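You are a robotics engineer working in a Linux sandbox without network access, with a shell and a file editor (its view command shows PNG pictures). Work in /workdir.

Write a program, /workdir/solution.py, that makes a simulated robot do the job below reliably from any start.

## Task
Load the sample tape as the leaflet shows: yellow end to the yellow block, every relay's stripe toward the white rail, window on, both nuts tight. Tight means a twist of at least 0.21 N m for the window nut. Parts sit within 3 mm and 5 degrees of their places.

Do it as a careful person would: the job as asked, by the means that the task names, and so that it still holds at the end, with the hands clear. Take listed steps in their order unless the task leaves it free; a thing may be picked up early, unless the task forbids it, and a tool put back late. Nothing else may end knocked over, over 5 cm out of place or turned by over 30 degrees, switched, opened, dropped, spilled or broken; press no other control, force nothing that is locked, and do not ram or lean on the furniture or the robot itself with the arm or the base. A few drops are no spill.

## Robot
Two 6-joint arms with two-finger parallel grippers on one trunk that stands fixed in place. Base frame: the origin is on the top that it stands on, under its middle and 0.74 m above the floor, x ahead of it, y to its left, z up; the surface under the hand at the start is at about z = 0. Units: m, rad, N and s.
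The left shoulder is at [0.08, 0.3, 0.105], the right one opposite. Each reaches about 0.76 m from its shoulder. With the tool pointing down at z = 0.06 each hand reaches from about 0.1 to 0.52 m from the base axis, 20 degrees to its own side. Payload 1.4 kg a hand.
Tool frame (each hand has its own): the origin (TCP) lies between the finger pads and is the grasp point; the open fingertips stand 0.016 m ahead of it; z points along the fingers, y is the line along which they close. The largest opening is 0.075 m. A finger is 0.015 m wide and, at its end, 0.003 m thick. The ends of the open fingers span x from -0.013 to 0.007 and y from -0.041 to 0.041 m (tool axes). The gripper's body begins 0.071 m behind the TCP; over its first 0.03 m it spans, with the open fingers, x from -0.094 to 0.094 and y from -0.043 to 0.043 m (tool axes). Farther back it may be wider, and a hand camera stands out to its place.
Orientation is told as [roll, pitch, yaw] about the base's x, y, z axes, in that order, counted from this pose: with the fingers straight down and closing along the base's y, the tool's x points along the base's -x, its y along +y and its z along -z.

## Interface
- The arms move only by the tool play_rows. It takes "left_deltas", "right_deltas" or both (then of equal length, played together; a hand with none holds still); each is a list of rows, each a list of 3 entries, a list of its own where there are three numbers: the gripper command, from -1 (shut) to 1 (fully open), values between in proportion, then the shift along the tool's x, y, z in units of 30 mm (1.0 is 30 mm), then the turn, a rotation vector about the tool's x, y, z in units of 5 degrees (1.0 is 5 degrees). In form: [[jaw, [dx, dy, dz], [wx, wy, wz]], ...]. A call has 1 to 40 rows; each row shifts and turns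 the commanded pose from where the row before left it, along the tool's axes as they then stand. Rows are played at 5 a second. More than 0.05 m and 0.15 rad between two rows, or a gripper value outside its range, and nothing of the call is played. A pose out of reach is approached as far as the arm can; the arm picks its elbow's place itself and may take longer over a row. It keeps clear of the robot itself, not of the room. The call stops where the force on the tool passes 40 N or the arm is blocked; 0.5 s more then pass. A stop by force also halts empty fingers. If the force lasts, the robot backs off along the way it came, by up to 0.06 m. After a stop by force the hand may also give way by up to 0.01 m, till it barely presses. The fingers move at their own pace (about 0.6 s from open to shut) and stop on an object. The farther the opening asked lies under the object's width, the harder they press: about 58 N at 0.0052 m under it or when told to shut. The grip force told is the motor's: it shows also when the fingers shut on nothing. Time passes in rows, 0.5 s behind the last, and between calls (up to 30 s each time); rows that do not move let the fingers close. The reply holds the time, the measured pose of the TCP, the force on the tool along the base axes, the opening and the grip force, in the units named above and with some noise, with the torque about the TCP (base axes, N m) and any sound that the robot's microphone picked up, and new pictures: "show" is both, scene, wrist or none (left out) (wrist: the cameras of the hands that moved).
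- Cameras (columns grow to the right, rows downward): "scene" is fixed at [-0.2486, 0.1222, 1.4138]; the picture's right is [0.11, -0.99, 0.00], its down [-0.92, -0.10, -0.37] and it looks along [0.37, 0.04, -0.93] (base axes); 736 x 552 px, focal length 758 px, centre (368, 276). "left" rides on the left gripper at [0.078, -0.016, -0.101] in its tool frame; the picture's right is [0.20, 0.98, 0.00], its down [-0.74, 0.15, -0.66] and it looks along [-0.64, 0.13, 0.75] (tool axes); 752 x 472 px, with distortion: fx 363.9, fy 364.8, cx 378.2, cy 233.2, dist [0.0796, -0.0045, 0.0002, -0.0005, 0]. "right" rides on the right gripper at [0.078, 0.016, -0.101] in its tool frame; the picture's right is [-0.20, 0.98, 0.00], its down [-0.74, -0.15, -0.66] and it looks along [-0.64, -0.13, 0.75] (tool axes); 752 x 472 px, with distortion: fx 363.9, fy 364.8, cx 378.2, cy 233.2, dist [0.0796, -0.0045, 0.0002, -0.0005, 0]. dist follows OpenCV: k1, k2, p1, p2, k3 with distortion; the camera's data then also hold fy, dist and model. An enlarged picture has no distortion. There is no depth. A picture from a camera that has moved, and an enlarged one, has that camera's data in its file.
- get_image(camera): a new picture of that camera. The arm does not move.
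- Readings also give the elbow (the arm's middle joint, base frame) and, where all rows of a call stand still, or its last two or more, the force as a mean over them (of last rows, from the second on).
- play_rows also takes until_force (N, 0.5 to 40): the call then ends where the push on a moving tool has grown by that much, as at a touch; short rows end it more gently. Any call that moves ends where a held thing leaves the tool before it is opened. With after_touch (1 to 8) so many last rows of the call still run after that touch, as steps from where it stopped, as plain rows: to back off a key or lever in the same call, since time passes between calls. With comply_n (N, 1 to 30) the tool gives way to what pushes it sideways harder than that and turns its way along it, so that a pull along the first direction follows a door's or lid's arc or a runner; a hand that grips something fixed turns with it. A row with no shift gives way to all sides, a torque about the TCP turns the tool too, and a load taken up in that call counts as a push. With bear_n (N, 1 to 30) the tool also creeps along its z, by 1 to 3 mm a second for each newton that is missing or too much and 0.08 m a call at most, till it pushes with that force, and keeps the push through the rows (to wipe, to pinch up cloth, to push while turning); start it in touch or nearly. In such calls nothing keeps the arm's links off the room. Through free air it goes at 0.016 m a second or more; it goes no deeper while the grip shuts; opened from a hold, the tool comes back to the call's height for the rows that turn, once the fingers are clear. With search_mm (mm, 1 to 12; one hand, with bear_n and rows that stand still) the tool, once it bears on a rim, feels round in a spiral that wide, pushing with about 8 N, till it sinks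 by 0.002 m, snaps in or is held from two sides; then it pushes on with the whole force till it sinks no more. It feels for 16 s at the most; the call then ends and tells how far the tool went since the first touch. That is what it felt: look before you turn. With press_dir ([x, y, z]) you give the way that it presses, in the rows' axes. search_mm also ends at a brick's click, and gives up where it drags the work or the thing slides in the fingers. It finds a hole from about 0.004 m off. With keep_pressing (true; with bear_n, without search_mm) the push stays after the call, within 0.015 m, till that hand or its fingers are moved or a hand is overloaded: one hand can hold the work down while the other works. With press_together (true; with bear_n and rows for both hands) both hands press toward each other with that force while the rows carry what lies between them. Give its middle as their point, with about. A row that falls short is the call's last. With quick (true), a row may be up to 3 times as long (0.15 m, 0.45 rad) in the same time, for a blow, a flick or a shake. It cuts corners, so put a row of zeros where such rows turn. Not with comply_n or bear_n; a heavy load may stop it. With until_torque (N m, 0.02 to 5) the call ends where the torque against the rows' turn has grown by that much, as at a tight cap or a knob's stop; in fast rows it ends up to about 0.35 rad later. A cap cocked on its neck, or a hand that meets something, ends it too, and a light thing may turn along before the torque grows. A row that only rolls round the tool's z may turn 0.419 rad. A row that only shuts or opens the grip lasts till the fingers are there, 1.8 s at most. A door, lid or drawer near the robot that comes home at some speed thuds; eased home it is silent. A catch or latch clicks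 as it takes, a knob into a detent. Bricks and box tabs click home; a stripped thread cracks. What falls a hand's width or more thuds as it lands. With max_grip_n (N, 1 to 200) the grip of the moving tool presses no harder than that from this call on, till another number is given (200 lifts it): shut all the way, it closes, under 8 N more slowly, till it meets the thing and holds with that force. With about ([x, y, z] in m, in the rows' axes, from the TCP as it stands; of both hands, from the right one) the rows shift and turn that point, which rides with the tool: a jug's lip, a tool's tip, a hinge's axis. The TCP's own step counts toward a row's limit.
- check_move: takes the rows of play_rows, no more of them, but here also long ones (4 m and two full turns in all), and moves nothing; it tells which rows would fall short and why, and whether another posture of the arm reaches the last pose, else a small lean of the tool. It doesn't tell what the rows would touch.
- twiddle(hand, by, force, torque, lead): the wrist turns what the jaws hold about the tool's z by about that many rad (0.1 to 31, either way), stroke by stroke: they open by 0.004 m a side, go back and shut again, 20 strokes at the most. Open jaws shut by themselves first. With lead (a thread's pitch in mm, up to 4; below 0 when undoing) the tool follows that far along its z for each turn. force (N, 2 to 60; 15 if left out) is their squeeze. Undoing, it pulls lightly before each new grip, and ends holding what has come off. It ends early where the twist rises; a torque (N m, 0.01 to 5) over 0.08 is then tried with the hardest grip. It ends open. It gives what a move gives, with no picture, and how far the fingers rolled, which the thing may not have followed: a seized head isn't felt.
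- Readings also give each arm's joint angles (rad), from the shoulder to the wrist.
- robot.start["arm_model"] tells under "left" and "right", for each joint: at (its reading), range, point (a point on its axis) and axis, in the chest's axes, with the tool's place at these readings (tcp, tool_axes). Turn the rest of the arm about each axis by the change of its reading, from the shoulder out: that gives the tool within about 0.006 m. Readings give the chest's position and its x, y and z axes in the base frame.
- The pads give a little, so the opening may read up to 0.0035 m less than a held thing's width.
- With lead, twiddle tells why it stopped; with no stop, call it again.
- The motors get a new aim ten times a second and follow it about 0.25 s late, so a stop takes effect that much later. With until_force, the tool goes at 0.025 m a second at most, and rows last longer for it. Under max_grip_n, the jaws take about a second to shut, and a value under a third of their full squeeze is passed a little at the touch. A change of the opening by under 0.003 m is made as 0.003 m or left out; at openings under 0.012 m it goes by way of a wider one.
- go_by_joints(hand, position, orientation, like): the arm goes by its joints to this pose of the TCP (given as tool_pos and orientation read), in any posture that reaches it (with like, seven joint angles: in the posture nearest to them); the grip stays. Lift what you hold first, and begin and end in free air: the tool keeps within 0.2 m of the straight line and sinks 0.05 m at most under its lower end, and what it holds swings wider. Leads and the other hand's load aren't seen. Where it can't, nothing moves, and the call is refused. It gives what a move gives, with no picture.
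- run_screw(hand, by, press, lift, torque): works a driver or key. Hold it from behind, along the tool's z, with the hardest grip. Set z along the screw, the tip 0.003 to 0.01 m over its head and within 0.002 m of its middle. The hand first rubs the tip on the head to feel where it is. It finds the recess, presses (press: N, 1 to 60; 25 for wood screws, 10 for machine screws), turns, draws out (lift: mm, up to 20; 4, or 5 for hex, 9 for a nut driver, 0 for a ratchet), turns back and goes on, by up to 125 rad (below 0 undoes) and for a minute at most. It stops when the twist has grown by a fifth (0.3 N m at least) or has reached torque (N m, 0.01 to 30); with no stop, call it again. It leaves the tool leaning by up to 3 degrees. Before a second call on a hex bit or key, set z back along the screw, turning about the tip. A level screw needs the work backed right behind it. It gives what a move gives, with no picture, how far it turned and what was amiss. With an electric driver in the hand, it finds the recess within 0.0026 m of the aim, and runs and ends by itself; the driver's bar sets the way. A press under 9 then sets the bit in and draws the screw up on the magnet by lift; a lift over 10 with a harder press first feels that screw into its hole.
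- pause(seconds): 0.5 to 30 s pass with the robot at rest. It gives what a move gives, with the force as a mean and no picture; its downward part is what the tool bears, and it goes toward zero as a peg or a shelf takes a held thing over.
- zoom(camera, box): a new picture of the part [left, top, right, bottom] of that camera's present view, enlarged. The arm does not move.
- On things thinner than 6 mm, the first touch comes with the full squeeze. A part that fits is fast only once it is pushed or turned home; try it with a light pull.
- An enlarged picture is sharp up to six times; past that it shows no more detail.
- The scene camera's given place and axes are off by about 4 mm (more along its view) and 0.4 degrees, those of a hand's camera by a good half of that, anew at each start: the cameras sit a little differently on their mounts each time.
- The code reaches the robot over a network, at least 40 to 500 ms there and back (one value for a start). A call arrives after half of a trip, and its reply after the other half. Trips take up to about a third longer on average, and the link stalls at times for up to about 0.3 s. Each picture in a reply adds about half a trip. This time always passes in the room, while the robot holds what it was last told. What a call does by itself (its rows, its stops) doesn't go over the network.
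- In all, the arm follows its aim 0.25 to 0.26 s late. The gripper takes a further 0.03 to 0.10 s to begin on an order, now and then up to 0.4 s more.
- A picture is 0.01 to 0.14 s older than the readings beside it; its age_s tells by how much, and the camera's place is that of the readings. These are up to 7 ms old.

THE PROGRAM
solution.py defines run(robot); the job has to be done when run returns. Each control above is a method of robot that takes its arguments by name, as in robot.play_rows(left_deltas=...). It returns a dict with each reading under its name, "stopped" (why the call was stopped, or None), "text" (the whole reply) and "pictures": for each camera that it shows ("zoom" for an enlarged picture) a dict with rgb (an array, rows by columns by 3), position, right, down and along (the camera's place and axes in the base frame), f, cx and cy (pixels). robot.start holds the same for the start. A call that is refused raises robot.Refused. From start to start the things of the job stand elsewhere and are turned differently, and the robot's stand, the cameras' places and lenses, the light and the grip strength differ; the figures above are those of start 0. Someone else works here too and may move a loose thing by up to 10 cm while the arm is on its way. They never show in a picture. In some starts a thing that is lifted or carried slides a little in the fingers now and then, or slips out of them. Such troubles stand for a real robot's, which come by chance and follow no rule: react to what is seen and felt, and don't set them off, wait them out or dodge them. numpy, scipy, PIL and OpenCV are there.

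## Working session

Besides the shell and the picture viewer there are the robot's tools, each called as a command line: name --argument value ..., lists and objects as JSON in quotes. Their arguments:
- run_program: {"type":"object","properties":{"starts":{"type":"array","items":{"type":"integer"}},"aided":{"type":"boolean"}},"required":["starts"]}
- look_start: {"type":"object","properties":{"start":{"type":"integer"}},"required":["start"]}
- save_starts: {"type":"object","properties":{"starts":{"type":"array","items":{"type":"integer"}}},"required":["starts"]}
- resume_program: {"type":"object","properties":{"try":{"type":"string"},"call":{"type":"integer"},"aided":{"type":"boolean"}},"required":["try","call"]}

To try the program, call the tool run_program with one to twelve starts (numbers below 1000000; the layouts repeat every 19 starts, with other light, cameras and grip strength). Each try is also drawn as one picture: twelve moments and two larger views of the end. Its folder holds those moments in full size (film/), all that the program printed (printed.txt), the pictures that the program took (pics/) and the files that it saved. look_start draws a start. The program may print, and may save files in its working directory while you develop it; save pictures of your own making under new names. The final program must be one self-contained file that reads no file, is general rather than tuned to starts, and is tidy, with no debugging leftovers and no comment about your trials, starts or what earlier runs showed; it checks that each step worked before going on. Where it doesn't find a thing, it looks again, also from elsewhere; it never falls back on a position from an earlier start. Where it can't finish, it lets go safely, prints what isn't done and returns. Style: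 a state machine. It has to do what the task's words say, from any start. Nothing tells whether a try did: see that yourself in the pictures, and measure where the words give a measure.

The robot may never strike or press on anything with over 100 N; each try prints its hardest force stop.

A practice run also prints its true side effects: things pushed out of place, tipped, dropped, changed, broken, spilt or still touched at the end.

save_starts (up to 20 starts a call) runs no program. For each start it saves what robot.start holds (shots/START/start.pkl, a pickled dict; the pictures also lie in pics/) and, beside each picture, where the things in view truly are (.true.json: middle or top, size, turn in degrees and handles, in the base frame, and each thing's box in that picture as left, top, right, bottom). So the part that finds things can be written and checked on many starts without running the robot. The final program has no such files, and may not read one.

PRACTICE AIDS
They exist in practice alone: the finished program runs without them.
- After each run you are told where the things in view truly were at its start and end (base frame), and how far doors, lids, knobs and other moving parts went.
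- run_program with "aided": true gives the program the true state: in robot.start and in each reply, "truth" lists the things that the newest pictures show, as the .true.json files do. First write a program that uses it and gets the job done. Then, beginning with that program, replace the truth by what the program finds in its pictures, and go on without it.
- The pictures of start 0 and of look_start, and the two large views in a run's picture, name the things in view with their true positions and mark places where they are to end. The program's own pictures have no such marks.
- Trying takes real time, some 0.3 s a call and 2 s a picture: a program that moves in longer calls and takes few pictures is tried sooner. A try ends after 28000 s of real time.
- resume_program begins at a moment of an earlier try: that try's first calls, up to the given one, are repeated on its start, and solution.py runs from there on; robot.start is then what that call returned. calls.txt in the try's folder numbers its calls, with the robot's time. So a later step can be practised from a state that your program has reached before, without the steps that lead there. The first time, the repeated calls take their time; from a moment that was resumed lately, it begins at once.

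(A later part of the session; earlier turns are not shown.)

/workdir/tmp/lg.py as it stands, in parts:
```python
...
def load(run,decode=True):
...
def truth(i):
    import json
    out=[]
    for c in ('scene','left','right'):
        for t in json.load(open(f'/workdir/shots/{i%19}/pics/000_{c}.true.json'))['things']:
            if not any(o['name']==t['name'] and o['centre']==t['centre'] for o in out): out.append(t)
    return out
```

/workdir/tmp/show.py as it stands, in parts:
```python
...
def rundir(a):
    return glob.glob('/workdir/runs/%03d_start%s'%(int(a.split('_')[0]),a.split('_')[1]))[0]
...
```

View /workdir/tmp/a.png

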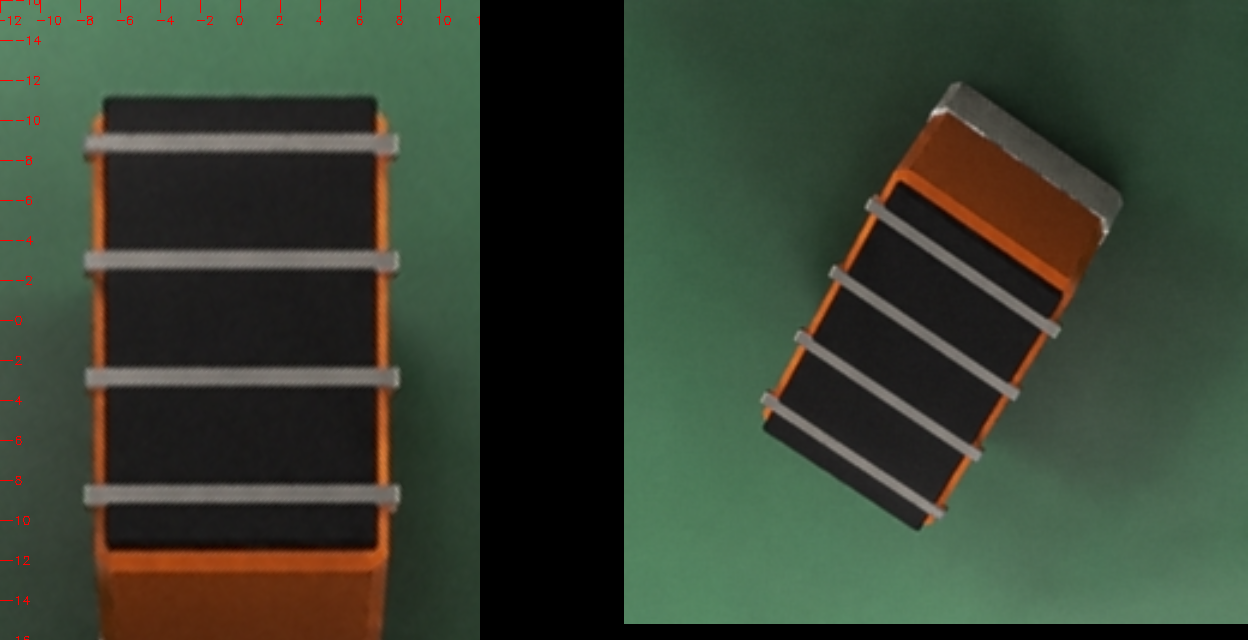

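```bash
cd /workdir && cp -r src old/src_ctx7 && cd tmp && cat ed.py && cat r5.py | head -50 && cat rds.py && for s in 40 42 44 46 43; do echo "== $s"; python show.py 20_$s | grep -E "found|DROP|trouble|inspect$" | grep -v "s  inspect" | sed 's/np.float64//g' | cut -c1-170 | awk 'NR<=400' > o$s.txt; grep -c . o$s.txt; done
```

```text
def sub(f,a,b):
    f='/workdir/src/'+f; s=open(f).read(); assert s.count(a)==1,(f,a,s.count(a)); open(f,'w').write(s.replace(a,b))
from rds import *
D=pickle.load(open('relays2.pkl','rb')); rng=np.random.default_rng(0)
ims=[]; last=None; ok=[]; conf=[]
for k,o in enumerate(D):
    if k in (137,138,139,211,212,213): continue
    P=picture(o); oth=others(o)
    if o['fit']['step']=='inspect': label=last=o['fit']['pose'] if k!=216 else o['fit']['pose']@spin(EZ,np.pi)
    else:
        c=best_fit(P,RELAY,[slid(P,RELAY,last,11,oth),last],3,oth); label=c.pose; conf.append(c.score)
    th=Thing(RELAY,frame(Rotation.random(random_state=k).as_matrix(),label[:3,3]+rng.normal(0,.005,3)*[1,1,.6]))
    f=recognise(P,th,oth); d,a=apart(f.pose,label)
    if a>10*DEG or d>.006 or f.score<.6: ims.append(crop(P,f.pose,RELAY,oth,'%d %.2f %.2f a%.0f d%.0f'%(k,f.score,f.bonus,a/DEG,d/MM),size=170))
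    else: ok.append(f.score)
print(len(ok),np.percentile(ok,[0,5,50,100]),np.sort(conf)[:8].round(2)); sheet(ims,'a',10)
from lg import *
G=lib('kin','vis','parts','hand','rec','arm'); globals().update(G)
K={n:k for n,k in G.items() if type(k).__name__=='Kind'}; K.update({k.name:k for n,k in list(K.items())[::-1]})
def picture(o):
    P=Picture(dict(o['data'],rgb=cv2.imdecode(o['data']['rgb'],1))); P.pose=o['reg']['pose']; P.tool=o['reg']['tool']; hide_fingers(P,o['reg']['opening']); return P
def others(o): return [Thing(K[k],p) for k,p in o['fit'].get('others',[])]
def crop(P,pose,kind,oth,text,dots=True,size=200,span=26):
    im=P.rgb.copy()
    c=P.project(pose[:3,3]); r=span*P.scale(pose[:3,3]); k=size/(2*r)
    im=cv2.warpAffine(im,np.array([[k,0,size/2-k*c[0]],[0,k,size/2-k*c[1]]]),(size,size),flags=cv2.INTER_AREA)
    if dots:
        for p in Edges(P,kind.shape,pose,oth).pixels[::2]: cv2.circle(im,tuple(np.round(((p-c)*k+size/2)*16).astype(int)),10,(0,80,255),-1,cv2.LINE_AA,4)
    cv2.putText(im,text,(2,13),0,.42,(0,0,0),3); cv2.putText(im,text,(2,13),0,.42,(255,255,255),1); return im
if __name__=='__main__':
    D=[o for o in pickle.load(open('relays.pkl','rb')) if o['fit']['step'] in('inspect','approach')]
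    pickle.dump(D,open('relays2.pkl','wb')); print(len(D))
    I=[k for k,o in enumerate(D) if o['fit']['step']=='inspect' and o['run'][:3] in('017','018')]
    print(len(I))
    sheet([crop(picture(D[k]),D[k]['fit']['pose'],RELAY,others(D[k]),'%d %s %.2f'%(k,D[k]['run'][1:3]+'_'+D[k]['run'][9:],D[k]['fit']['score']),size=150) for k in I],'a',13)
== 40
99
== 42
107
== 44
97
== 46
87
== 43
34
```

```bash
cd /workdir/tmp && cat > sds.py <<'E'
"""dataset of searches and re-surveys"""
from u1 import *
out=[]
for run in ['20_40','20_42','20_43','20_44','20_47','19_20','19_19','19_22','19_26','19_29','19_36']:
    L=load(rundir(run)); n=0; cur=None; last=None
    for nm,kw,r in L:
        if nm not in('note','start'):
            n+=1; last=r if r.get('pictures') else None
        elif nm=='note':
            if kw['what']=='snapshot' and kw['name'] in('search','survey') and n>10: cur=dict(run=run,call=n,state=kw['name'],text=kw['text'],shots=[],found=[]); out.append(cur)
            elif kw['what']=='snapshot' and kw['name'] not in('take_stock',): 
                if cur and kw['name']=='inspect': cur['next']=True
                cur=None
            elif kw['what']=='picture' and cur is not None and last is not None: cur['shots'].append(dict(r=dict(pictures=last['pictures']),**kw))
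            elif kw['what']=='found' and cur is not None: cur['found'].append(kw)
out=[o for o in out if o['found'] and o['text']]
for k,o in enumerate(out):
    f=[f for f in o['found'] if f['kind'] in('relay','nut')] or o['found']
    print(k,o['run'],o['call'],o['state'],len(o['shots']),f[0]['kind'],[(float(t[0]),t[1]) for t in f[0]['things'][:2]])
keep=[o for k,o in enumerate(out)]
pickle.dump(keep,open('searches.pkl','wb'))
E
python sds.py; ls -la searches.pkl
```

```text
0 20_40 238 search 3 relay [(1.09, [0.339, -0.15, 0.012]), (1.01, [0.336, -0.219, 0.046])]
1 20_40 295 search 3 relay [(1.15, [0.339, -0.213, 0.012]), (0.85, [0.276, -0.267, 0.012])]
2 20_40 393 search 3 relay [(1.03, [0.279, 0.168, 0.046]), (1.01, [0.279, 0.192, 0.046])]
3 20_40 401 search 3 relay [(0.95, [0.282, 0.168, 0.046]), (0.79, [0.276, 0.225, 0.046])]
4 20_40 409 search 3 relay [(1.05, [0.276, 0.18, 0.046]), (0.86, [0.276, 0.222, 0.046])]
5 20_40 527 survey 24 relay [(1.11, [0.279, 0.072, 0.046]), (1.09, [0.279, 0.093, 0.046])]
6 20_40 579 search 3 relay [(0.93, [0.282, 0.219, 0.046]), (0.63, [0.279, 0.189, 0.046])]
7 20_40 587 search 3 relay [(0.98, [0.279, 0.132, 0.046]), (0.96, [0.282, 0.207, 0.046])]
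8 20_40 599 search 3 relay [(0.8, [0.285, 0.234, 0.046]), (0.62, [0.273, 0.216, 0.046])]
9 20_40 607 survey 24 relay [(1.12, [0.279, 0.189, 0.046]), (1.11, [0.279, 0.141, 0.046])]
10 20_40 659 search 3 relay [(1.04, [0.276, 0.114, 0.046]), (1.03, [0.279, 0.138, 0.046])]
11 20_40 671 search 3 relay [(0.79, [0.27, 0.072, 0.046]), (0.57, [0.27, 0.138, 0.046])]
12 20_40 679 search 3 relay [(1.12, [0.279, 0.144, 0.046]), (1.09, [0.279, 0.12, 0.046])]
13 20_40 687 survey 24 relay [(1.12, [0.279, 0.069, 0.046]), (1.09, [0.279, 0.093, 0.046])]
14 20_40 739 search 3 relay [(0.57, [0.282, 0.219, 0.046]), (0.43, [0.273, 0.096, 0.046])]
15 20_40 747 search 3 relay [(1.05, [0.282, 0.186, 0.046]), (0.41, [0.303, 0.258, 0.046])]
16 20_40 755 search 3 relay [(0.63, [0.279, 0.105, 0.046]), (0.56, [0.282, 0.222, 0.046])]
17 20_40 763 survey 24 relay [(1.09, [0.279, 0.072, 0.046]), (0.71, [0.279, 0.141, 0.046])]
18 20_40 821 search 3 relay [(1.1, [0.279, 0.075, 0.046]), (1.1, [0.279, 0.189, 0.046])]
19 20_40 829 search 3 relay [(0.68, [0.273, 0.075, 0.046]), (0.46, [0.24, 0.228, 0.046])]
20 20_40 837 search 3 relay [(0.62, [0.279, 0.189, 0.046]), (0.56, [0.282, 0.219, 0.046])]
21 20_40 848 survey 24 relay [(1.12, [0.279, 0.189, 0.046]), (0.7, [0.279, 0.141, 0.046])]
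22 20_40 900 search 3 relay [(0.65, [0.279, 0.138, 0.046]), (0.65, [0.279, 0.183, 0.046])]
23 20_40 908 search 3 relay [(0.72, [0.27, 0.072, 0.046]), (0.22, [0.258, 0.249, 0.046])]
24 20_40 916 search 3 relay [(0.59, [0.273, 0.075, 0.046]), (0.2, [0.282, 0.219, 0.046])]
25 20_40 924 survey 24 relay [(0.73, [0.279, 0.138, 0.046]), (0.68, [0.276, 0.069, 0.046])]
26 20_40 976 search 3 relay [(0.38, [0.27, 0.117, 0.046]), (0.24, [0.234, 0.237, 0.046])]
27 20_40 984 search 3 relay [(0.59, [0.249, 0.24, 0.046]), (0.54, [0.276, 0.078, 0.046])]
28 20_40 992 search 3 relay [(0.69, [0.279, 0.186, 0.046]), (0.48, [0.24, 0.27, 0.012])]
29 20_42 142 search 3 relay [(0.8, [0.294, 0.333, 0.046]), (0.6, [0.423, 0.3, 0.012])]
30 20_42 150 search 3 relay [(1.11, [0.441, 0.303, 0.012]), (0.63, [0.267, 0.348, 0.046])]
31 20_42 212 search 3 relay [(1.12, [0.273, 0.009, 0.012]), (0.98, [0.222, -0.09, 0.046])]
32 20_42 232 search 3 relay [(1.06, [0.276, 0.015, 0.012]), (0.89, [0.339, -0.033, 0.046])]
33 20_42 285 search 3 relay [(1.12, [0.066, 0.054, 0.012]), (0.82, [0.084, 0.045, 0.012])]
34 20_42 380 search 3 relay [(1.07, [0.222, -0.099, 0.012]), (0.91, [0.372, -0.198, 0.012])]
35 20_42 691 survey 24 nut [(1.43, [0.408, -0.048, 0.013]), (1.2, [0.597, -0.072, 0.013])]
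36 20_42 768 search 3 nut [(1.17, [0.345, 0.324, 0.013]), (0.85, [0.324, 0.33, 0.046])]
37 20_42 953 search 3 nut [(1.39, [0.609, -0.057, 0.013]), (0.62, [0.714, -0.12, 0.013])]
38 20_42 967 search 3 nut [(1.24, [0.609, -0.066, 0.013]), (0.98, [0.444, -0.063, 0.013])]
39 20_42 981 search 3 nut [(1.22, [0.606, -0.06, 0.013]), (0.91, [0.588, -0.051, 0.013])]
40 20_42 995 survey 24 nut [(0.93, [0.282, 0.327, 0.046]), (0.77, [0.603, -0.06, 0.013])]
41 20_42 1051 search 3 nut [(0.8, [0.297, 0.36, 0.046]), (0.78, [0.276, 0.357, 0.046])]
42 20_42 1059 search 3 nut [(0.79, [0.285, 0.303, 0.046]), (0.78, [0.282, 0.279, 0.046])]
43 20_42 1070 search 3 nut [(0.87, [0.297, 0.345, 0.046]), (0.78, [0.297, 0.264, 0.046])]
44 20_42 1078 survey 24 nut [(0.88, [0.606, -0.063, 0.013]), (0.88, [0.288, 0.315, 0.046])]
45 20_42 1135 search 3 nut [(0.85, [0.609, -0.057, 0.013]), (0.72, [0.687, -0.009, 0.013])]
46 20_42 1150 search 3 nut [(0.96, [0.606, -0.06, 0.013]), (0.87, [0.588, -0.051, 0.013])]
47 20_42 1164 search 3 nut [(0.88, [0.609, -0.066, 0.013]), (0.79, [0.459, -0.102, 0.013])]
48 20_42 1178 survey 24 nut [(0.97, [0.285, 0.315, 0.046]), (0.89, [0.273, 0.357, 0.046])]
49 20_42 1231 search 3 nut [(0.82, [0.324, 0.258, 0.046]), (0.8, [0.291, 0.279, 0.046])]
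50 20_42 1239 search 3 nut [(0.98, [0.294, 0.315, 0.046]), (0.84, [0.291, 0.153, 0.046])]
51 20_42 1247 search 3 nut [(0.89, [0.294, 0.3, 0.046]), (0.87, [0.291, 0.276, 0.046])]
52 20_43 261 search 3 relay [(1.12, [0.15, 0.057, 0.012]), (0.84, [0.132, 0.066, 0.012])]
53 20_43 544 search 3 window [(1.74, [0.414, 0.6, 0.004]), (1.3, [0.429, 0.657, 0.004])]
54 20_44 93 search 3 strip [(1.69, [0.324, 0.498, 0.004]), (1.24, [0.291, 0.537, 0.004])]
55 20_44 383 search 3 relay [(1.03, [0.243, -0.327, 0.012]), (0.81, [0.252, -0.309, 0.012])]
56 20_44 504 search 3 window [(1.98, [0.195, 0.411, 0.004]), (1.47, [0.198, 0.36, 0.004])]
57 20_44 581 search 3 nut [(1.23, [0.357, 0.153, 0.013]), (1.0, [0.291, 0.033, 0.046])]
58 20_44 626 search 3 nut [(1.0, [0.294, 0.03, 0.046]), (1.0, [0.351, 0.165, 0.046])]
59 20_44 634 search 3 nut [(0.93, [0.297, 0.108, 0.046]), (0.84, [0.417, -0.057, 0.013])]
60 20_44 643 survey 24 nut [(1.39, [0.357, 0.15, 0.013]), (1.18, [0.312, 0.153, 0.046])]
61 20_44 709 search 3 nut [(1.01, [0.288, 0.243, 0.013]), (1.01, [0.312, 0.153, 0.046])]
62 20_44 718 search 3 nut [(0.85, [0.294, 0.18, 0.046]), (0.79, [0.243, 0.21, 0.013])]
63 20_44 726 search 3 nut [(0.98, [0.312, 0.153, 0.046]), (0.79, [0.339, 0.129, 0.046])]
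64 20_44 895 survey 24 nut [(1.38, [0.357, 0.15, 0.013]), (0.84, [0.294, 0.18, 0.046])]
65 20_44 958 survey 24 nut [(1.4, [0.357, 0.153, 0.013]), (0.97, [0.294, 0.042, 0.046])]
66 20_44 1020 survey 24 nut [(1.38, [0.357, 0.15, 0.013]), (0.94, [0.564, 0.474, 0.013])]
67 20_44 1083 survey 24 nut [(1.38, [0.357, 0.15, 0.013]), (0.89, [0.297, 0.021, 0.046])]
68 20_47 92 search 3 strip [(1.7, [0.219, 0.492, 0.004]), (1.0, [0.246, 0.555, 0.004])]
69 20_47 151 search 3 relay [(0.64, [0.348, 0.093, 0.012]), (0.6, [0.249, 0.27, 0.046])]
70 20_47 159 search 3 relay [(0.66, [0.438, -0.045, 0.012]), (0.54, [0.447, -0.06, 0.046])]
71 20_47 167 search 3 relay [(1.06, [0.27, -0.012, 0.046]), (0.95, [0.465, -0.117, 0.046])]
72 20_47 329 search 3 relay [(1.09, [0.303, -0.174, 0.012]), (1.03, [0.225, -0.234, 0.046])]
73 20_47 418 search 3 relay [(1.06, [0.231, -0.243, 0.012]), (0.79, [0.24, -0.225, 0.012])]
74 20_47 513 survey 24 relay [(1.12, [0.243, 0.234, 0.046]), (1.09, [0.24, 0.21, 0.046])]
75 20_47 572 search 3 relay [(0.65, [0.258, 0.273, 0.046]), (0.58, [0.222, 0.174, 0.046])]
76 20_47 580 search 3 relay [(0.98, [0.234, 0.201, 0.046]), (0.81, [0.243, 0.261, 0.046])]
77 20_47 588 search 3 relay [(1.04, [0.246, 0.261, 0.046]), (0.97, [0.342, 0.084, 0.012])]
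78 20_47 596 survey 24 relay [(1.16, [0.225, 0.114, 0.046]), (0.92, [0.231, 0.159, 0.046])]
79 20_47 653 search 3 relay [(1.05, [0.219, 0.108, 0.046]), (0.64, [0.222, 0.129, 0.046])]
80 20_47 661 search 3 relay [(1.0, [0.219, 0.111, 0.046]), (0.58, [0.345, 0.084, 0.012])]
81 20_47 669 search 3 relay [(0.89, [0.219, 0.111, 0.046]), (0.61, [0.345, 0.084, 0.012])]
82 20_47 677 survey 24 relay [(1.11, [0.243, 0.231, 0.046]), (0.77, [0.24, 0.207, 0.046])]
83 20_47 733 search 3 relay [(0.77, [0.222, 0.174, 0.046]), (0.48, [0.243, 0.258, 0.046])]
84 20_47 741 search 3 relay [(0.47, [0.339, 0.078, 0.012]), (0.39, [0.219, 0.108, 0.046])]
85 20_47 749 search 3 relay [(1.07, [0.24, 0.204, 0.046]), (1.06, [0.234, 0.174, 0.046])]
86 20_47 757 survey 24 relay [(1.1, [0.243, 0.234, 0.046]), (1.06, [0.228, 0.135, 0.046])]
87 20_47 809 search 3 relay [(0.93, [0.231, 0.174, 0.046]), (0.59, [0.243, 0.264, 0.046])]
88 20_47 817 search 3 relay [(1.05, [0.231, 0.162, 0.046]), (1.02, [0.228, 0.141, 0.046])]
89 20_47 825 search 3 relay [(1.07, [0.231, 0.165, 0.046]), (0.7, [0.225, 0.117, 0.046])]
90 20_47 833 survey 24 relay [(0.74, [0.225, 0.114, 0.046]), (0.7, [0.243, 0.234, 0.046])]
91 20_47 885 search 3 relay [(0.63, [0.345, 0.084, 0.012]), (0.58, [0.273, 0.279, 0.046])]
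92 20_47 893 search 3 relay [(0.66, [0.231, 0.153, 0.046]), (0.65, [0.225, 0.102, 0.046])]
93 20_47 901 search 3 relay [(0.67, [0.228, 0.153, 0.046]), (0.54, [0.219, 0.111, 0.046])]
94 20_47 909 survey 24 relay [(1.1, [0.243, 0.231, 0.046]), (0.75, [0.234, 0.306, 0.046])]
95 20_47 965 search 3 relay [(0.57, [0.237, 0.198, 0.046]), (0.47, [0.246, 0.258, 0.046])]
96 20_47 973 search 3 relay [(0.64, [0.237, 0.201, 0.046]), (0.63, [0.24, 0.222, 0.046])]
97 19_20 336 search 3 relay [(1.09, [0.381, -0.39, 0.012]), (0.11, [0.294, -0.396, 0.012])]
98 19_20 617 search 3 nut [(1.39, [0.198, -0.204, 0.013]), (0.89, [0.231, -0.336, 0.013])]
99 19_20 631 survey 24 nut [(1.36, [0.204, -0.21, 0.013]), (0.82, [0.237, -0.351, 0.013])]
100 19_20 692 survey 24 nut [(1.35, [0.204, -0.21, 0.013]), (0.85, [0.714, -0.171, 0.013])]
101 19_20 807 survey 24 nut [(0.97, [0.078, 0.18, 0.013]), (0.75, [0.441, 0.522, 0.013])]
102 19_20 869 survey 24 nut [(1.07, [0.078, 0.18, 0.013]), (0.81, [0.237, -0.351, 0.013])]
103 19_20 921 search 3 nut [(1.08, [0.081, 0.171, 0.013]), (0.93, [0.222, 0.261, 0.013])]
104 19_20 943 survey 24 nut [(1.01, [0.078, 0.18, 0.013]), (0.86, [0.714, -0.168, 0.013])]
105 19_20 997 search 3 nut [(1.17, [0.081, 0.174, 0.013]), (0.85, [0.225, 0.264, 0.013])]
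106 19_19 279 search 3 relay [(1.07, [0.375, 0.018, 0.012]), (0.78, [0.375, -0.003, 0.012])]
107 19_29 271 search 3 relay [(1.08, [0.189, -0.405, 0.012]), (0.87, [0.225, -0.519, 0.012])]
108 19_29 485 survey 24 nut [(1.66, [0.066, -0.585, 0.013]), (1.33, [0.141, -0.426, 0.013])]
109 19_29 538 survey 24 nut [(1.58, [0.069, -0.588, 0.013]), (1.34, [0.141, -0.426, 0.013])]
110 19_29 591 survey 24 nut [(1.54, [0.066, -0.585, 0.013]), (1.34, [0.141, -0.426, 0.013])]
111 19_29 644 survey 24 nut [(1.54, [0.066, -0.585, 0.013]), (1.36, [0.141, -0.426, 0.013])]
112 19_29 697 survey 24 nut [(1.55, [0.069, -0.585, 0.013]), (1.37, [0.141, -0.426, 0.013])]
113 19_29 750 survey 24 nut [(1.54, [0.066, -0.588, 0.013]), (1.33, [0.141, -0.426, 0.013])]
114 19_29 803 survey 24 nut [(1.52, [0.066, -0.588, 0.013]), (1.33, [0.141, -0.426, 0.013])]
115 19_29 856 survey 24 nut [(1.55, [0.066, -0.585, 0.013]), (1.3, [0.141, -0.426, 0.013])]
116 19_29 909 survey 24 nut [(1.54, [0.066, -0.588, 0.013]), (1.32, [0.141, -0.426, 0.013])]
-rw-r--r-- 1 agent agent 527067341 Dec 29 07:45 searches.pkl
```

```bash
cd /workdir/tmp && python - <<'E'
import pickle,os
D=pickle.load(open('searches.pkl','rb')); os.makedirs('srch',exist_ok=True)
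for k,o in enumerate(D): pickle.dump(o,open('srch/%d.pkl'%k,'wb'))
os.remove('searches.pkl')
from lg import truth
print([(t['name'],t['centre']) for t in truth(10) if 'relay' not in t['name']])
E
df -h /workdir | tail -1; python show.py 20_42 935 995 | sed 's/np.float64//g'| cut -c1-150 | grep -v step; python show.py 20_44 575 645 | sed 's/np.float64//g'| cut -c1-150| grep -v step
```

```text
[('tape jig', [0.262, -0.129, 0.029]), ('carrier strip', [0.155, 0.073, 0.017]), ('jig window', [0.388, 0.26, 0.021]), ('window nut', [0.072, -0.588, 0.009]), ('window nut', [0.142, -0.426, 0.01]), ('anti-static t-shirt', [0.552, 0.323, 0.044]), ('window kit board', [0.304, 0.178, 0.004])]
/dev/vda        252G  8.6G   73G  11% /
935 1455s  NUT (286 353 52 y-89 t1) score=0.94 check off[-0.9 1.0 1.2|-0.4 -0.1 0.1] right_way=True
935 1455s  choose
935 1455s  inspect
937 1463s  NUT (601 -66 9 y-0 t0) score=0.95 inspect
937 1463s  approach
937 1463s plan right choice=(1, 1, 22) cost=2.76 rest(170 60 9 y30 t0)
940 1474s  NUT (598 -66 1 y-0 t1) score=0.68 approach
940 1474s  grasp
947 1482s closed opening=0.0 width=30.0 off[1.8 0.3 0.0|-0.1 0.7 0.0]
947 1482s trouble the nut is not between the fingers
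947 1482s  recover
949 1484s  choose
949 1484s  inspect
951 1488s  NUT (610 -60 6 y-0 t0) score=0.92 inspect
951 1488s  approach
951 1488s plan right choice=(1, 1, 21) cost=3.09 rest(169 58 15 y29 t15)
953 1495s  NUT (606 -62 6 y-0 t0) score=0.24 approach
953 1495s  search
959 1502s found nut things=[((1.39), [0.609, -0.057, 0.013], 0), ((0.62), [0.714, -0.12, 0.013], 0), ((0.59), [0.459, -0.189, 0.013], 0), ((0.53), [0.
959 1502s  inspect
961 1521s  NUT (610 -55 4 y-0 t0) score=0.91 inspect
961 1521s  approach
961 1521s plan right choice=(1, 0, 21) cost=3.11 rest(169 58 15 y60 t15)
963 1526s  NUT (604 -55 4 y-0 t0) score=0.18 approach
963 1526s  inspect
965 1529s  NUT (609 -62 2 y-0 t0) score=0.93 inspect
965 1529s  approach
965 1529s plan right choice=(1, 2, 21) cost=3.14 rest(169 58 15 y-1 t15)
967 1532s  NUT (610 -63 -0 y0 t0) score=0.00 approach
967 1532s  search
973 1539s found nut things=[((1.24), [0.609, -0.066, 0.013], 0), ((0.98), [0.444, -0.063, 0.013], 0), ((0.77), [0.459, -0.102, 0.013], 0), ((0.74), [0
973 1539s  inspect
975 1562s  NUT (611 -60 5 y-0 t0) score=0.92 inspect
975 1562s  approach
975 1562s plan right choice=(1, 1, 21) cost=3.59 rest(169 58 15 y29 t15)
977 1569s  NUT (608 -61 -1 y-0 t0) score=0.00 approach
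977 1569s  inspect
979 1573s  NUT (611 -59 3 y-0 t0) score=0.92 inspect
979 1573s  approach
979 1573s plan right choice=(1, 0, 21) cost=3.61 rest(169 58 15 y60 t15)
981 1579s  NUT (594 -58 7 y64 t18) score=0.38 approach
981 1579s  search
987 1586s found nut things=[((1.22), [0.606, -0.06, 0.013], 0), ((0.91), [0.588, -0.051, 0.013], 0), ((0.76), [0.717, -0.153, 0.013], 0), ((0.49), [0.
987 1586s  inspect
989 1612s  NUT (612 -58 4 y-0 t0) score=0.92 inspect
989 1612s  approach
989 1612s plan right choice=(1, 2, 21) cost=3.65 rest(169 58 15 y-1 t15)
991 1619s  NUT (618 -49 1 y-0 t0) score=0.00 approach
991 1619s  inspect
993 1624s  NUT (610 -60 6 y-0 t0) score=0.92 inspect
993 1624s  approach
993 1624s plan right choice=(1, 1, 21) cost=4.09 rest(169 58 15 y29 t15)
995 1630s  NUT (606 -62 6 y-0 t0) score=0.23 approach
995 1630s  search
995 1630s  choose
995 1630s  survey
575 1017s closed opening=28.1 width=30.0 off[-0.0 0.2 -0.5|0.1 0.8 -0.1]
577 1018s  NUT (132 1 37 y-0 t1) score=0.80 held off[0.8 -0.1 -0.3|0.1 0.8 -0.1]
577 1018s  bring
580 1025s DROP nut (321 148 146 y84 t179)
580 1025s trouble test drop of the nut
580 1025s  recover
581 1026s  search
587 1033s found nut things=[((1.23), [0.357, 0.153, 0.013], 0), ((1.0), [0.291, 0.033, 0.046], 0), ((0.89), [0.291, 0.054, 0.046], 0), ((0.76), [0.291
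587 1033s  inspect
589 1066s  NUT (358 150 9 y-0 t180) score=0.81 inspect
589 1066s  approach
589 1066s plan left choice=(0, 0, 0) cost=inf rest=None
589 1066s trouble no hand can take the nut
589 1066s  recover
591 1071s  choose
591 1071s  inspect
594 1082s  NUT (438 -341 15 y0 t0) score=0.87 inspect
594 1082s  approach
594 1082s plan right choice=(1, 3, 0) cost=1.88 rest(130 0 9 y-90 t0)
596 1090s  NUT (438 -342 14 y-0 t0) score=0.83 approach
596 1090s  grasp
601 1097s closed opening=28.1 width=30.0 off[-0.2 -0.6 -1.7|-0.6 0.3 0.3]
603 1099s  NUT (435 -342 42 y0 t2) score=0.76 held off[1.4 -0.2 -1.3|-0.7 0.5 0.3]
603 1099s  set_down
610 1112s  inspect
612 1116s  NUT (128 0 13 y0 t0) score=0.90 inspect
612 1116s  approach
612 1116s plan left choice=(0, 8, 0) cost=0.21 rest=None
615 1129s  NUT (129 -0 12 y-0 t0) score=0.88 approach
615 1129s  grasp
620 1136s closed opening=27.8 width=30.0 off[-0.9 1.0 -1.6|-0.0 0.5 -0.1]
622 1138s  NUT (129 2 38 y0 t1) score=0.81 held off[0.5 -0.1 -1.4|-0.0 0.7 -0.1]
622 1138s  bring
625 1144s DROP nut (301 117 146 y81 t180)
625 1144s trouble test drop of the nut
625 1144s  recover
626 1145s  search
632 1154s found nut things=[((1.0), [0.294, 0.03, 0.046], 0), ((1.0), [0.351, 0.165, 0.046], 0), ((0.99), [0.312, 0.153, 0.046], 0), ((0.89), [0.294, 
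632 1154s  inspect
634 1186s  NUT (299 40 61 y137 t23) score=0.54 inspect
634 1186s  search
640 1194s found nut things=[((0.93), [0.297, 0.108, 0.046], 0), ((0.84), [0.417, -0.057, 0.013], 0), ((0.81), [0.288, 0.087, 0.046], 0), ((0.8), [0.29
640 1194s  inspect
642 1226s  NUT (277 86 33 y-101 t90) score=0.62 inspect
642 1226s  approach
642 1226s plan left choice=(0, 0, 0) cost=inf rest=None
642 1226s trouble no hand can take the nut
642 1226s  recover
643 1228s  survey
```

```bash
cd /workdir/tmp && python show.py 20_42 937 951 | cut -c1-150; python show.py -p 20_42 937,939,940,951,953,961,963,967,977 3 0.6
```

```text
937 1463s  NUT (601 -66 9 y-0 t0) score=0.95 inspect
937 1463s  approach
937 1463s plan right choice=(1, 1, 22) cost=2.76 rest(170 60 9 y30 t0)
940 1474s  NUT (598 -66 1 y-0 t1) score=0.68 approach
940 1474s  grasp
942 1477s step off[1.8 1.4 -11.6|0.0 0.0 0.2] push=0.30
943 1478s step off[2.0 -0.1 -3.8|0.0 0.0 -0.3] push=0.70
944 1478s step off[2.9 0.2 4.4|0.0 0.0 -0.2] push=-1.30
945 1480s step off[-1.8 -0.7 -0.7|0.0 0.0 -0.2] push=-0.50
946 1480s step off[-1.0 -0.5 1.3|0.0 0.0 -0.0] push=-0.40
947 1482s closed opening=0.0 width=30.0 off[1.8 0.3 0.0|-0.1 0.7 0.0]
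947 1482s trouble the nut is not between the fingers
947 1482s  recover
949 1484s  choose
949 1484s  inspect
951 1488s  NUT (610 -60 6 y-0 t0) score=0.92 inspect
951 1488s  approach
951 1488s plan right choice=(1, 1, 21) cost=3.09 rest(169 58 15 y29 t15)
```

View /workdir/tmp/a.png

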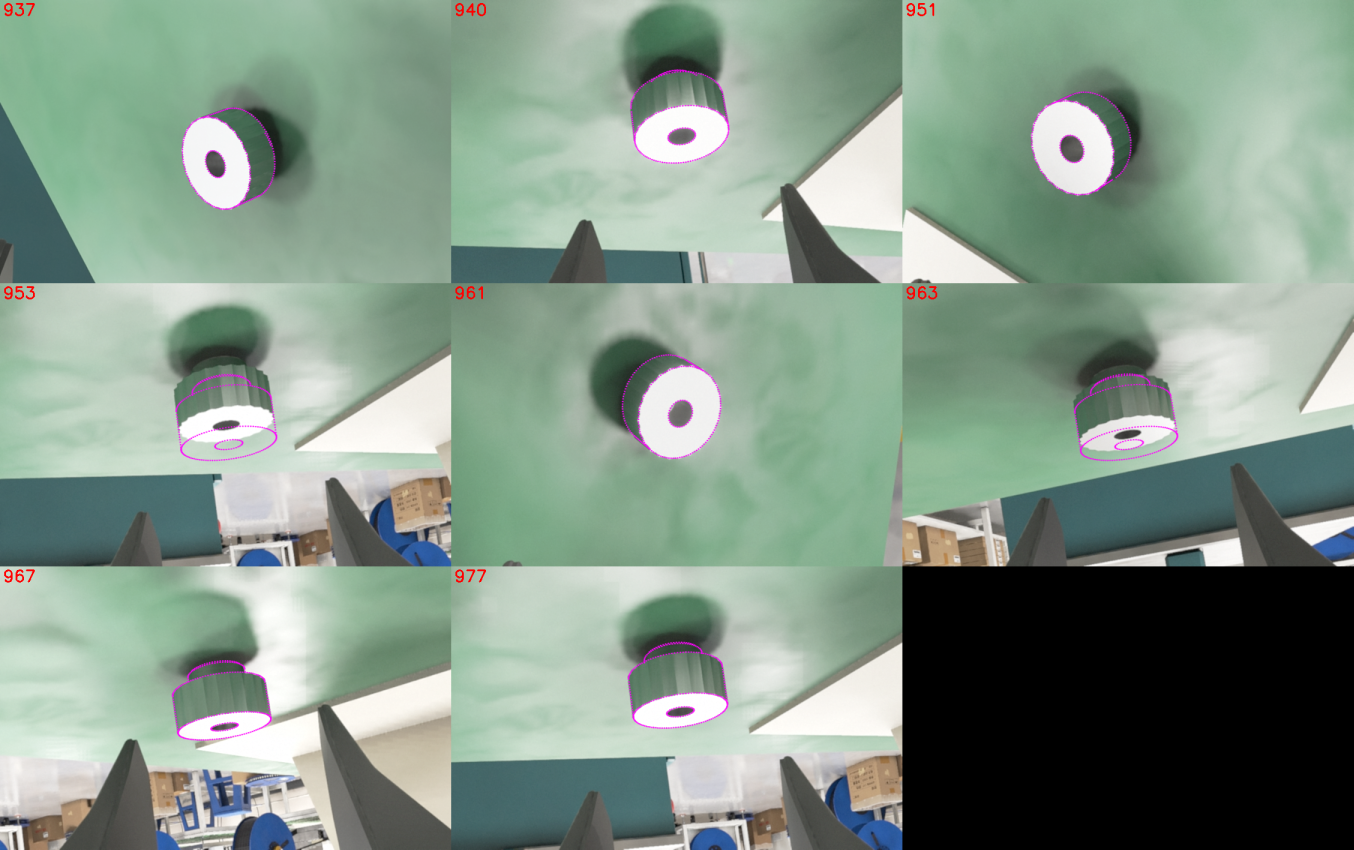

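```bash
cd /workdir && ls runs/020_start44 && grep -n -i -E "nut|relay" runs/020_start44/*.txt | grep -v calls | cut -c1-200 | tail -12; cd tmp; python show.py 20_44 700 900 | sed 's/np.float64//g'| cut -c1-150| grep -v -E "step|stroke" | head -70
```

```text
calls.txt
film
film.png
log.pkl
pics
printed.txt
solution.py
runs/020_start44/printed.txt:17:Trying again after this: no hand can take the nut
runs/020_start44/printed.txt:18:Trying again after this: no hand can take the nut
runs/020_start44/printed.txt:19:Trying again after this: no hand can take the nut
runs/020_start44/printed.txt:20:Trying again after this: no hand can take the nut
runs/020_start44/printed.txt:21:Trying again after this: no hand can take the nut
runs/020_start44/printed.txt:22:Trying again after this: no hand can take the nut
runs/020_start44/printed.txt:23:Trying again after this: no hand can take the nut
runs/020_start44/printed.txt:24:Trying again after this: no hand can take the nut
runs/020_start44/printed.txt:25:Trying again after this: no hand can take the nut
runs/020_start44/printed.txt:26:Trying again after this: no hand can take the nut
runs/020_start44/printed.txt:27:Trying again after this: no hand can take the nut
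runs/020_start44/printed.txt:28:Not done: the nut at the black block.
704 1381s closed opening=27.8 width=30.0 off[3.0 -0.1 -0.6|0.2 -0.1 -0.1]
707 1385s DROP nut (308 149 78 y-120 t136)
707 1385s trouble test drop of the nut
707 1385s  recover
709 1388s  search
716 1402s found nut things=[((1.01), [0.288, 0.243, 0.013], 0), ((1.01), [0.312, 0.153, 0.046], 0), ((0.78), [0.357, 0.21, 0.013], 0), ((0.76), [0.288
716 1402s  inspect
718 1435s  NUT (299 224 15 y0 t175) score=0.00 inspect
718 1435s  search
724 1443s found nut things=[((0.85), [0.294, 0.18, 0.046], 0), ((0.79), [0.243, 0.21, 0.013], 0), ((0.74), [0.294, 0.213, 0.046], 0), ((0.69), [0.339,
724 1443s  inspect
726 1475s  NUT (301 180 31 y-15 t95) score=0.58 inspect
726 1475s  search
732 1486s found nut things=[((0.98), [0.312, 0.153, 0.046], 0), ((0.79), [0.339, 0.129, 0.046], 0), ((0.77), [0.333, 0.15, 0.046], 0), ((0.74), [0.285
732 1486s  inspect
734 1519s  NUT (310 151 51 y-0 t179) score=0.79 inspect
734 1519s  approach
734 1519s plan right choice=(1, 3, 9) cost=5.70 rest(230 -100 15 y-150 t105)
737 1531s  NUT (311 152 52 y0 t180) score=0.76 approach
737 1531s  grasp
742 1539s closed opening=28.1 width=30.0 off[-0.2 -0.4 0.3|-0.3 0.8 -0.2]
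744 1540s  NUT (311 152 73 y0 t178) score=0.80 held off[0.0 -0.2 1.9|-0.6 0.3 -0.1]
744 1540s  set_down
750 1554s  inspect
752 1558s  NUT (227 -102 25 y-150 t90) score=0.80 inspect
752 1558s  approach
752 1558s plan left choice=(0, 3, 3) cost=2.91 rest(188 120 15 y90 t15)
755 1570s  NUT (227 -101 24 y-150 t90) score=0.74 approach
755 1570s  grasp
760 1577s closed opening=27.8 width=30.0 off[1.9 0.7 -0.3|-0.0 -0.5 -0.2]
762 1579s  NUT (227 -100 46 y-150 t89) score=0.80 held off[1.6 -0.1 -0.4|0.1 -0.8 -0.2]
762 1579s  set_down
769 1595s  inspect
771 1598s  NUT (186 119 10 y-0 t0) score=0.90 inspect
771 1598s  approach
771 1598s plan left choice=(0, 9, 0) cost=0.20 rest=None
773 1602s  NUT (186 119 11 y-0 t0) score=0.91 approach
773 1602s  grasp
778 1609s closed opening=27.8 width=30.0 off[0.2 0.3 0.3|0.4 0.1 0.0]
780 1611s  NUT (186 120 38 y0 t1) score=0.88 held off[-0.3 -0.1 0.4|0.4 0.2 0.0]
780 1611s  bring
782 1614s  NUT (343 215 85 y1 t1) score=0.89 held off[-0.3 -0.1 0.3|0.4 0.1 0.0]
783 1614s  CLOSED_JIG (294 95 0 y-89 t0) score=0.63 wide
783 1614s  insert
789 1622s  NUT (292 216 73 y1 t0) score=0.94 held off[-0.4 -0.1 0.5|0.4 -0.1 0.0]
789 1622s  CLOSED_JIG (293 95 0 y-89 t0) score=0.52 site off[0.4 -0.9 0.1|0.0 0.0 0.0]
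789 1622s miss off[0.5 -0.3 20.8|0.3 -0.1 -0.1]
795 1628s  NUT (291 217 63 y1 t0) score=0.93 held off[-0.2 -0.1 0.3|0.4 -0.3 0.0]
795 1628s  CLOSED_JIG (293 95 0 y-89 t0) score=0.52 site off[0.1 -0.7 0.0|0.0 0.0 0.1]
795 1628s miss off[-0.7 -0.0 11.2|-0.0 -0.2 0.0]
796 1630s miss off[0.1 0.4 10.0|-0.2 -0.3 0.1]
798 1633s  check
800 1635s  CLOSED_JIG (293 95 1 y-89 t0) score=0.67 wide
801 1635s  NUT (291 217 61 y-89 t0) score=0.93 check off[-0.1 -0.7 8.5|0.0 0.1 0.1] right_way=True
801 1635s  tighten
   #860 play_rows stopped in row 13 (left hand): the torque grew by the amount asked; the commanded pose is now the measured one left joints allow a t
875 1813s pull twists=[0.19, 0.34, 0.27, 0.28, 0.38, 0.37, 0.36, 0.42, 0.47, 0.49]
877 1815s  check
880 1818s  CLOSED_JIG (293 94 1 y-89 t1) score=0.70 wide
881 1818s  NUT (292 215 53 y-90 t0) score=0.90 check off[1.3 -0.5 0.9|0.4 0.1 -0.2] right_way=True
881 1818s  choose
881 1818s  inspect
883 1822s  NUT (357 148 9 y0 t179) score=0.86 inspect
883 1822s  approach
883 1822s plan left choice=(0, 0, 0) cost=inf rest=None
883 1822s trouble no hand can take the nut
883 1822s  recover
885 1827s  choose
885 1827s  inspect
887 1829s  NUT (357 149 9 y0 t179) score=0.85 inspect
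```

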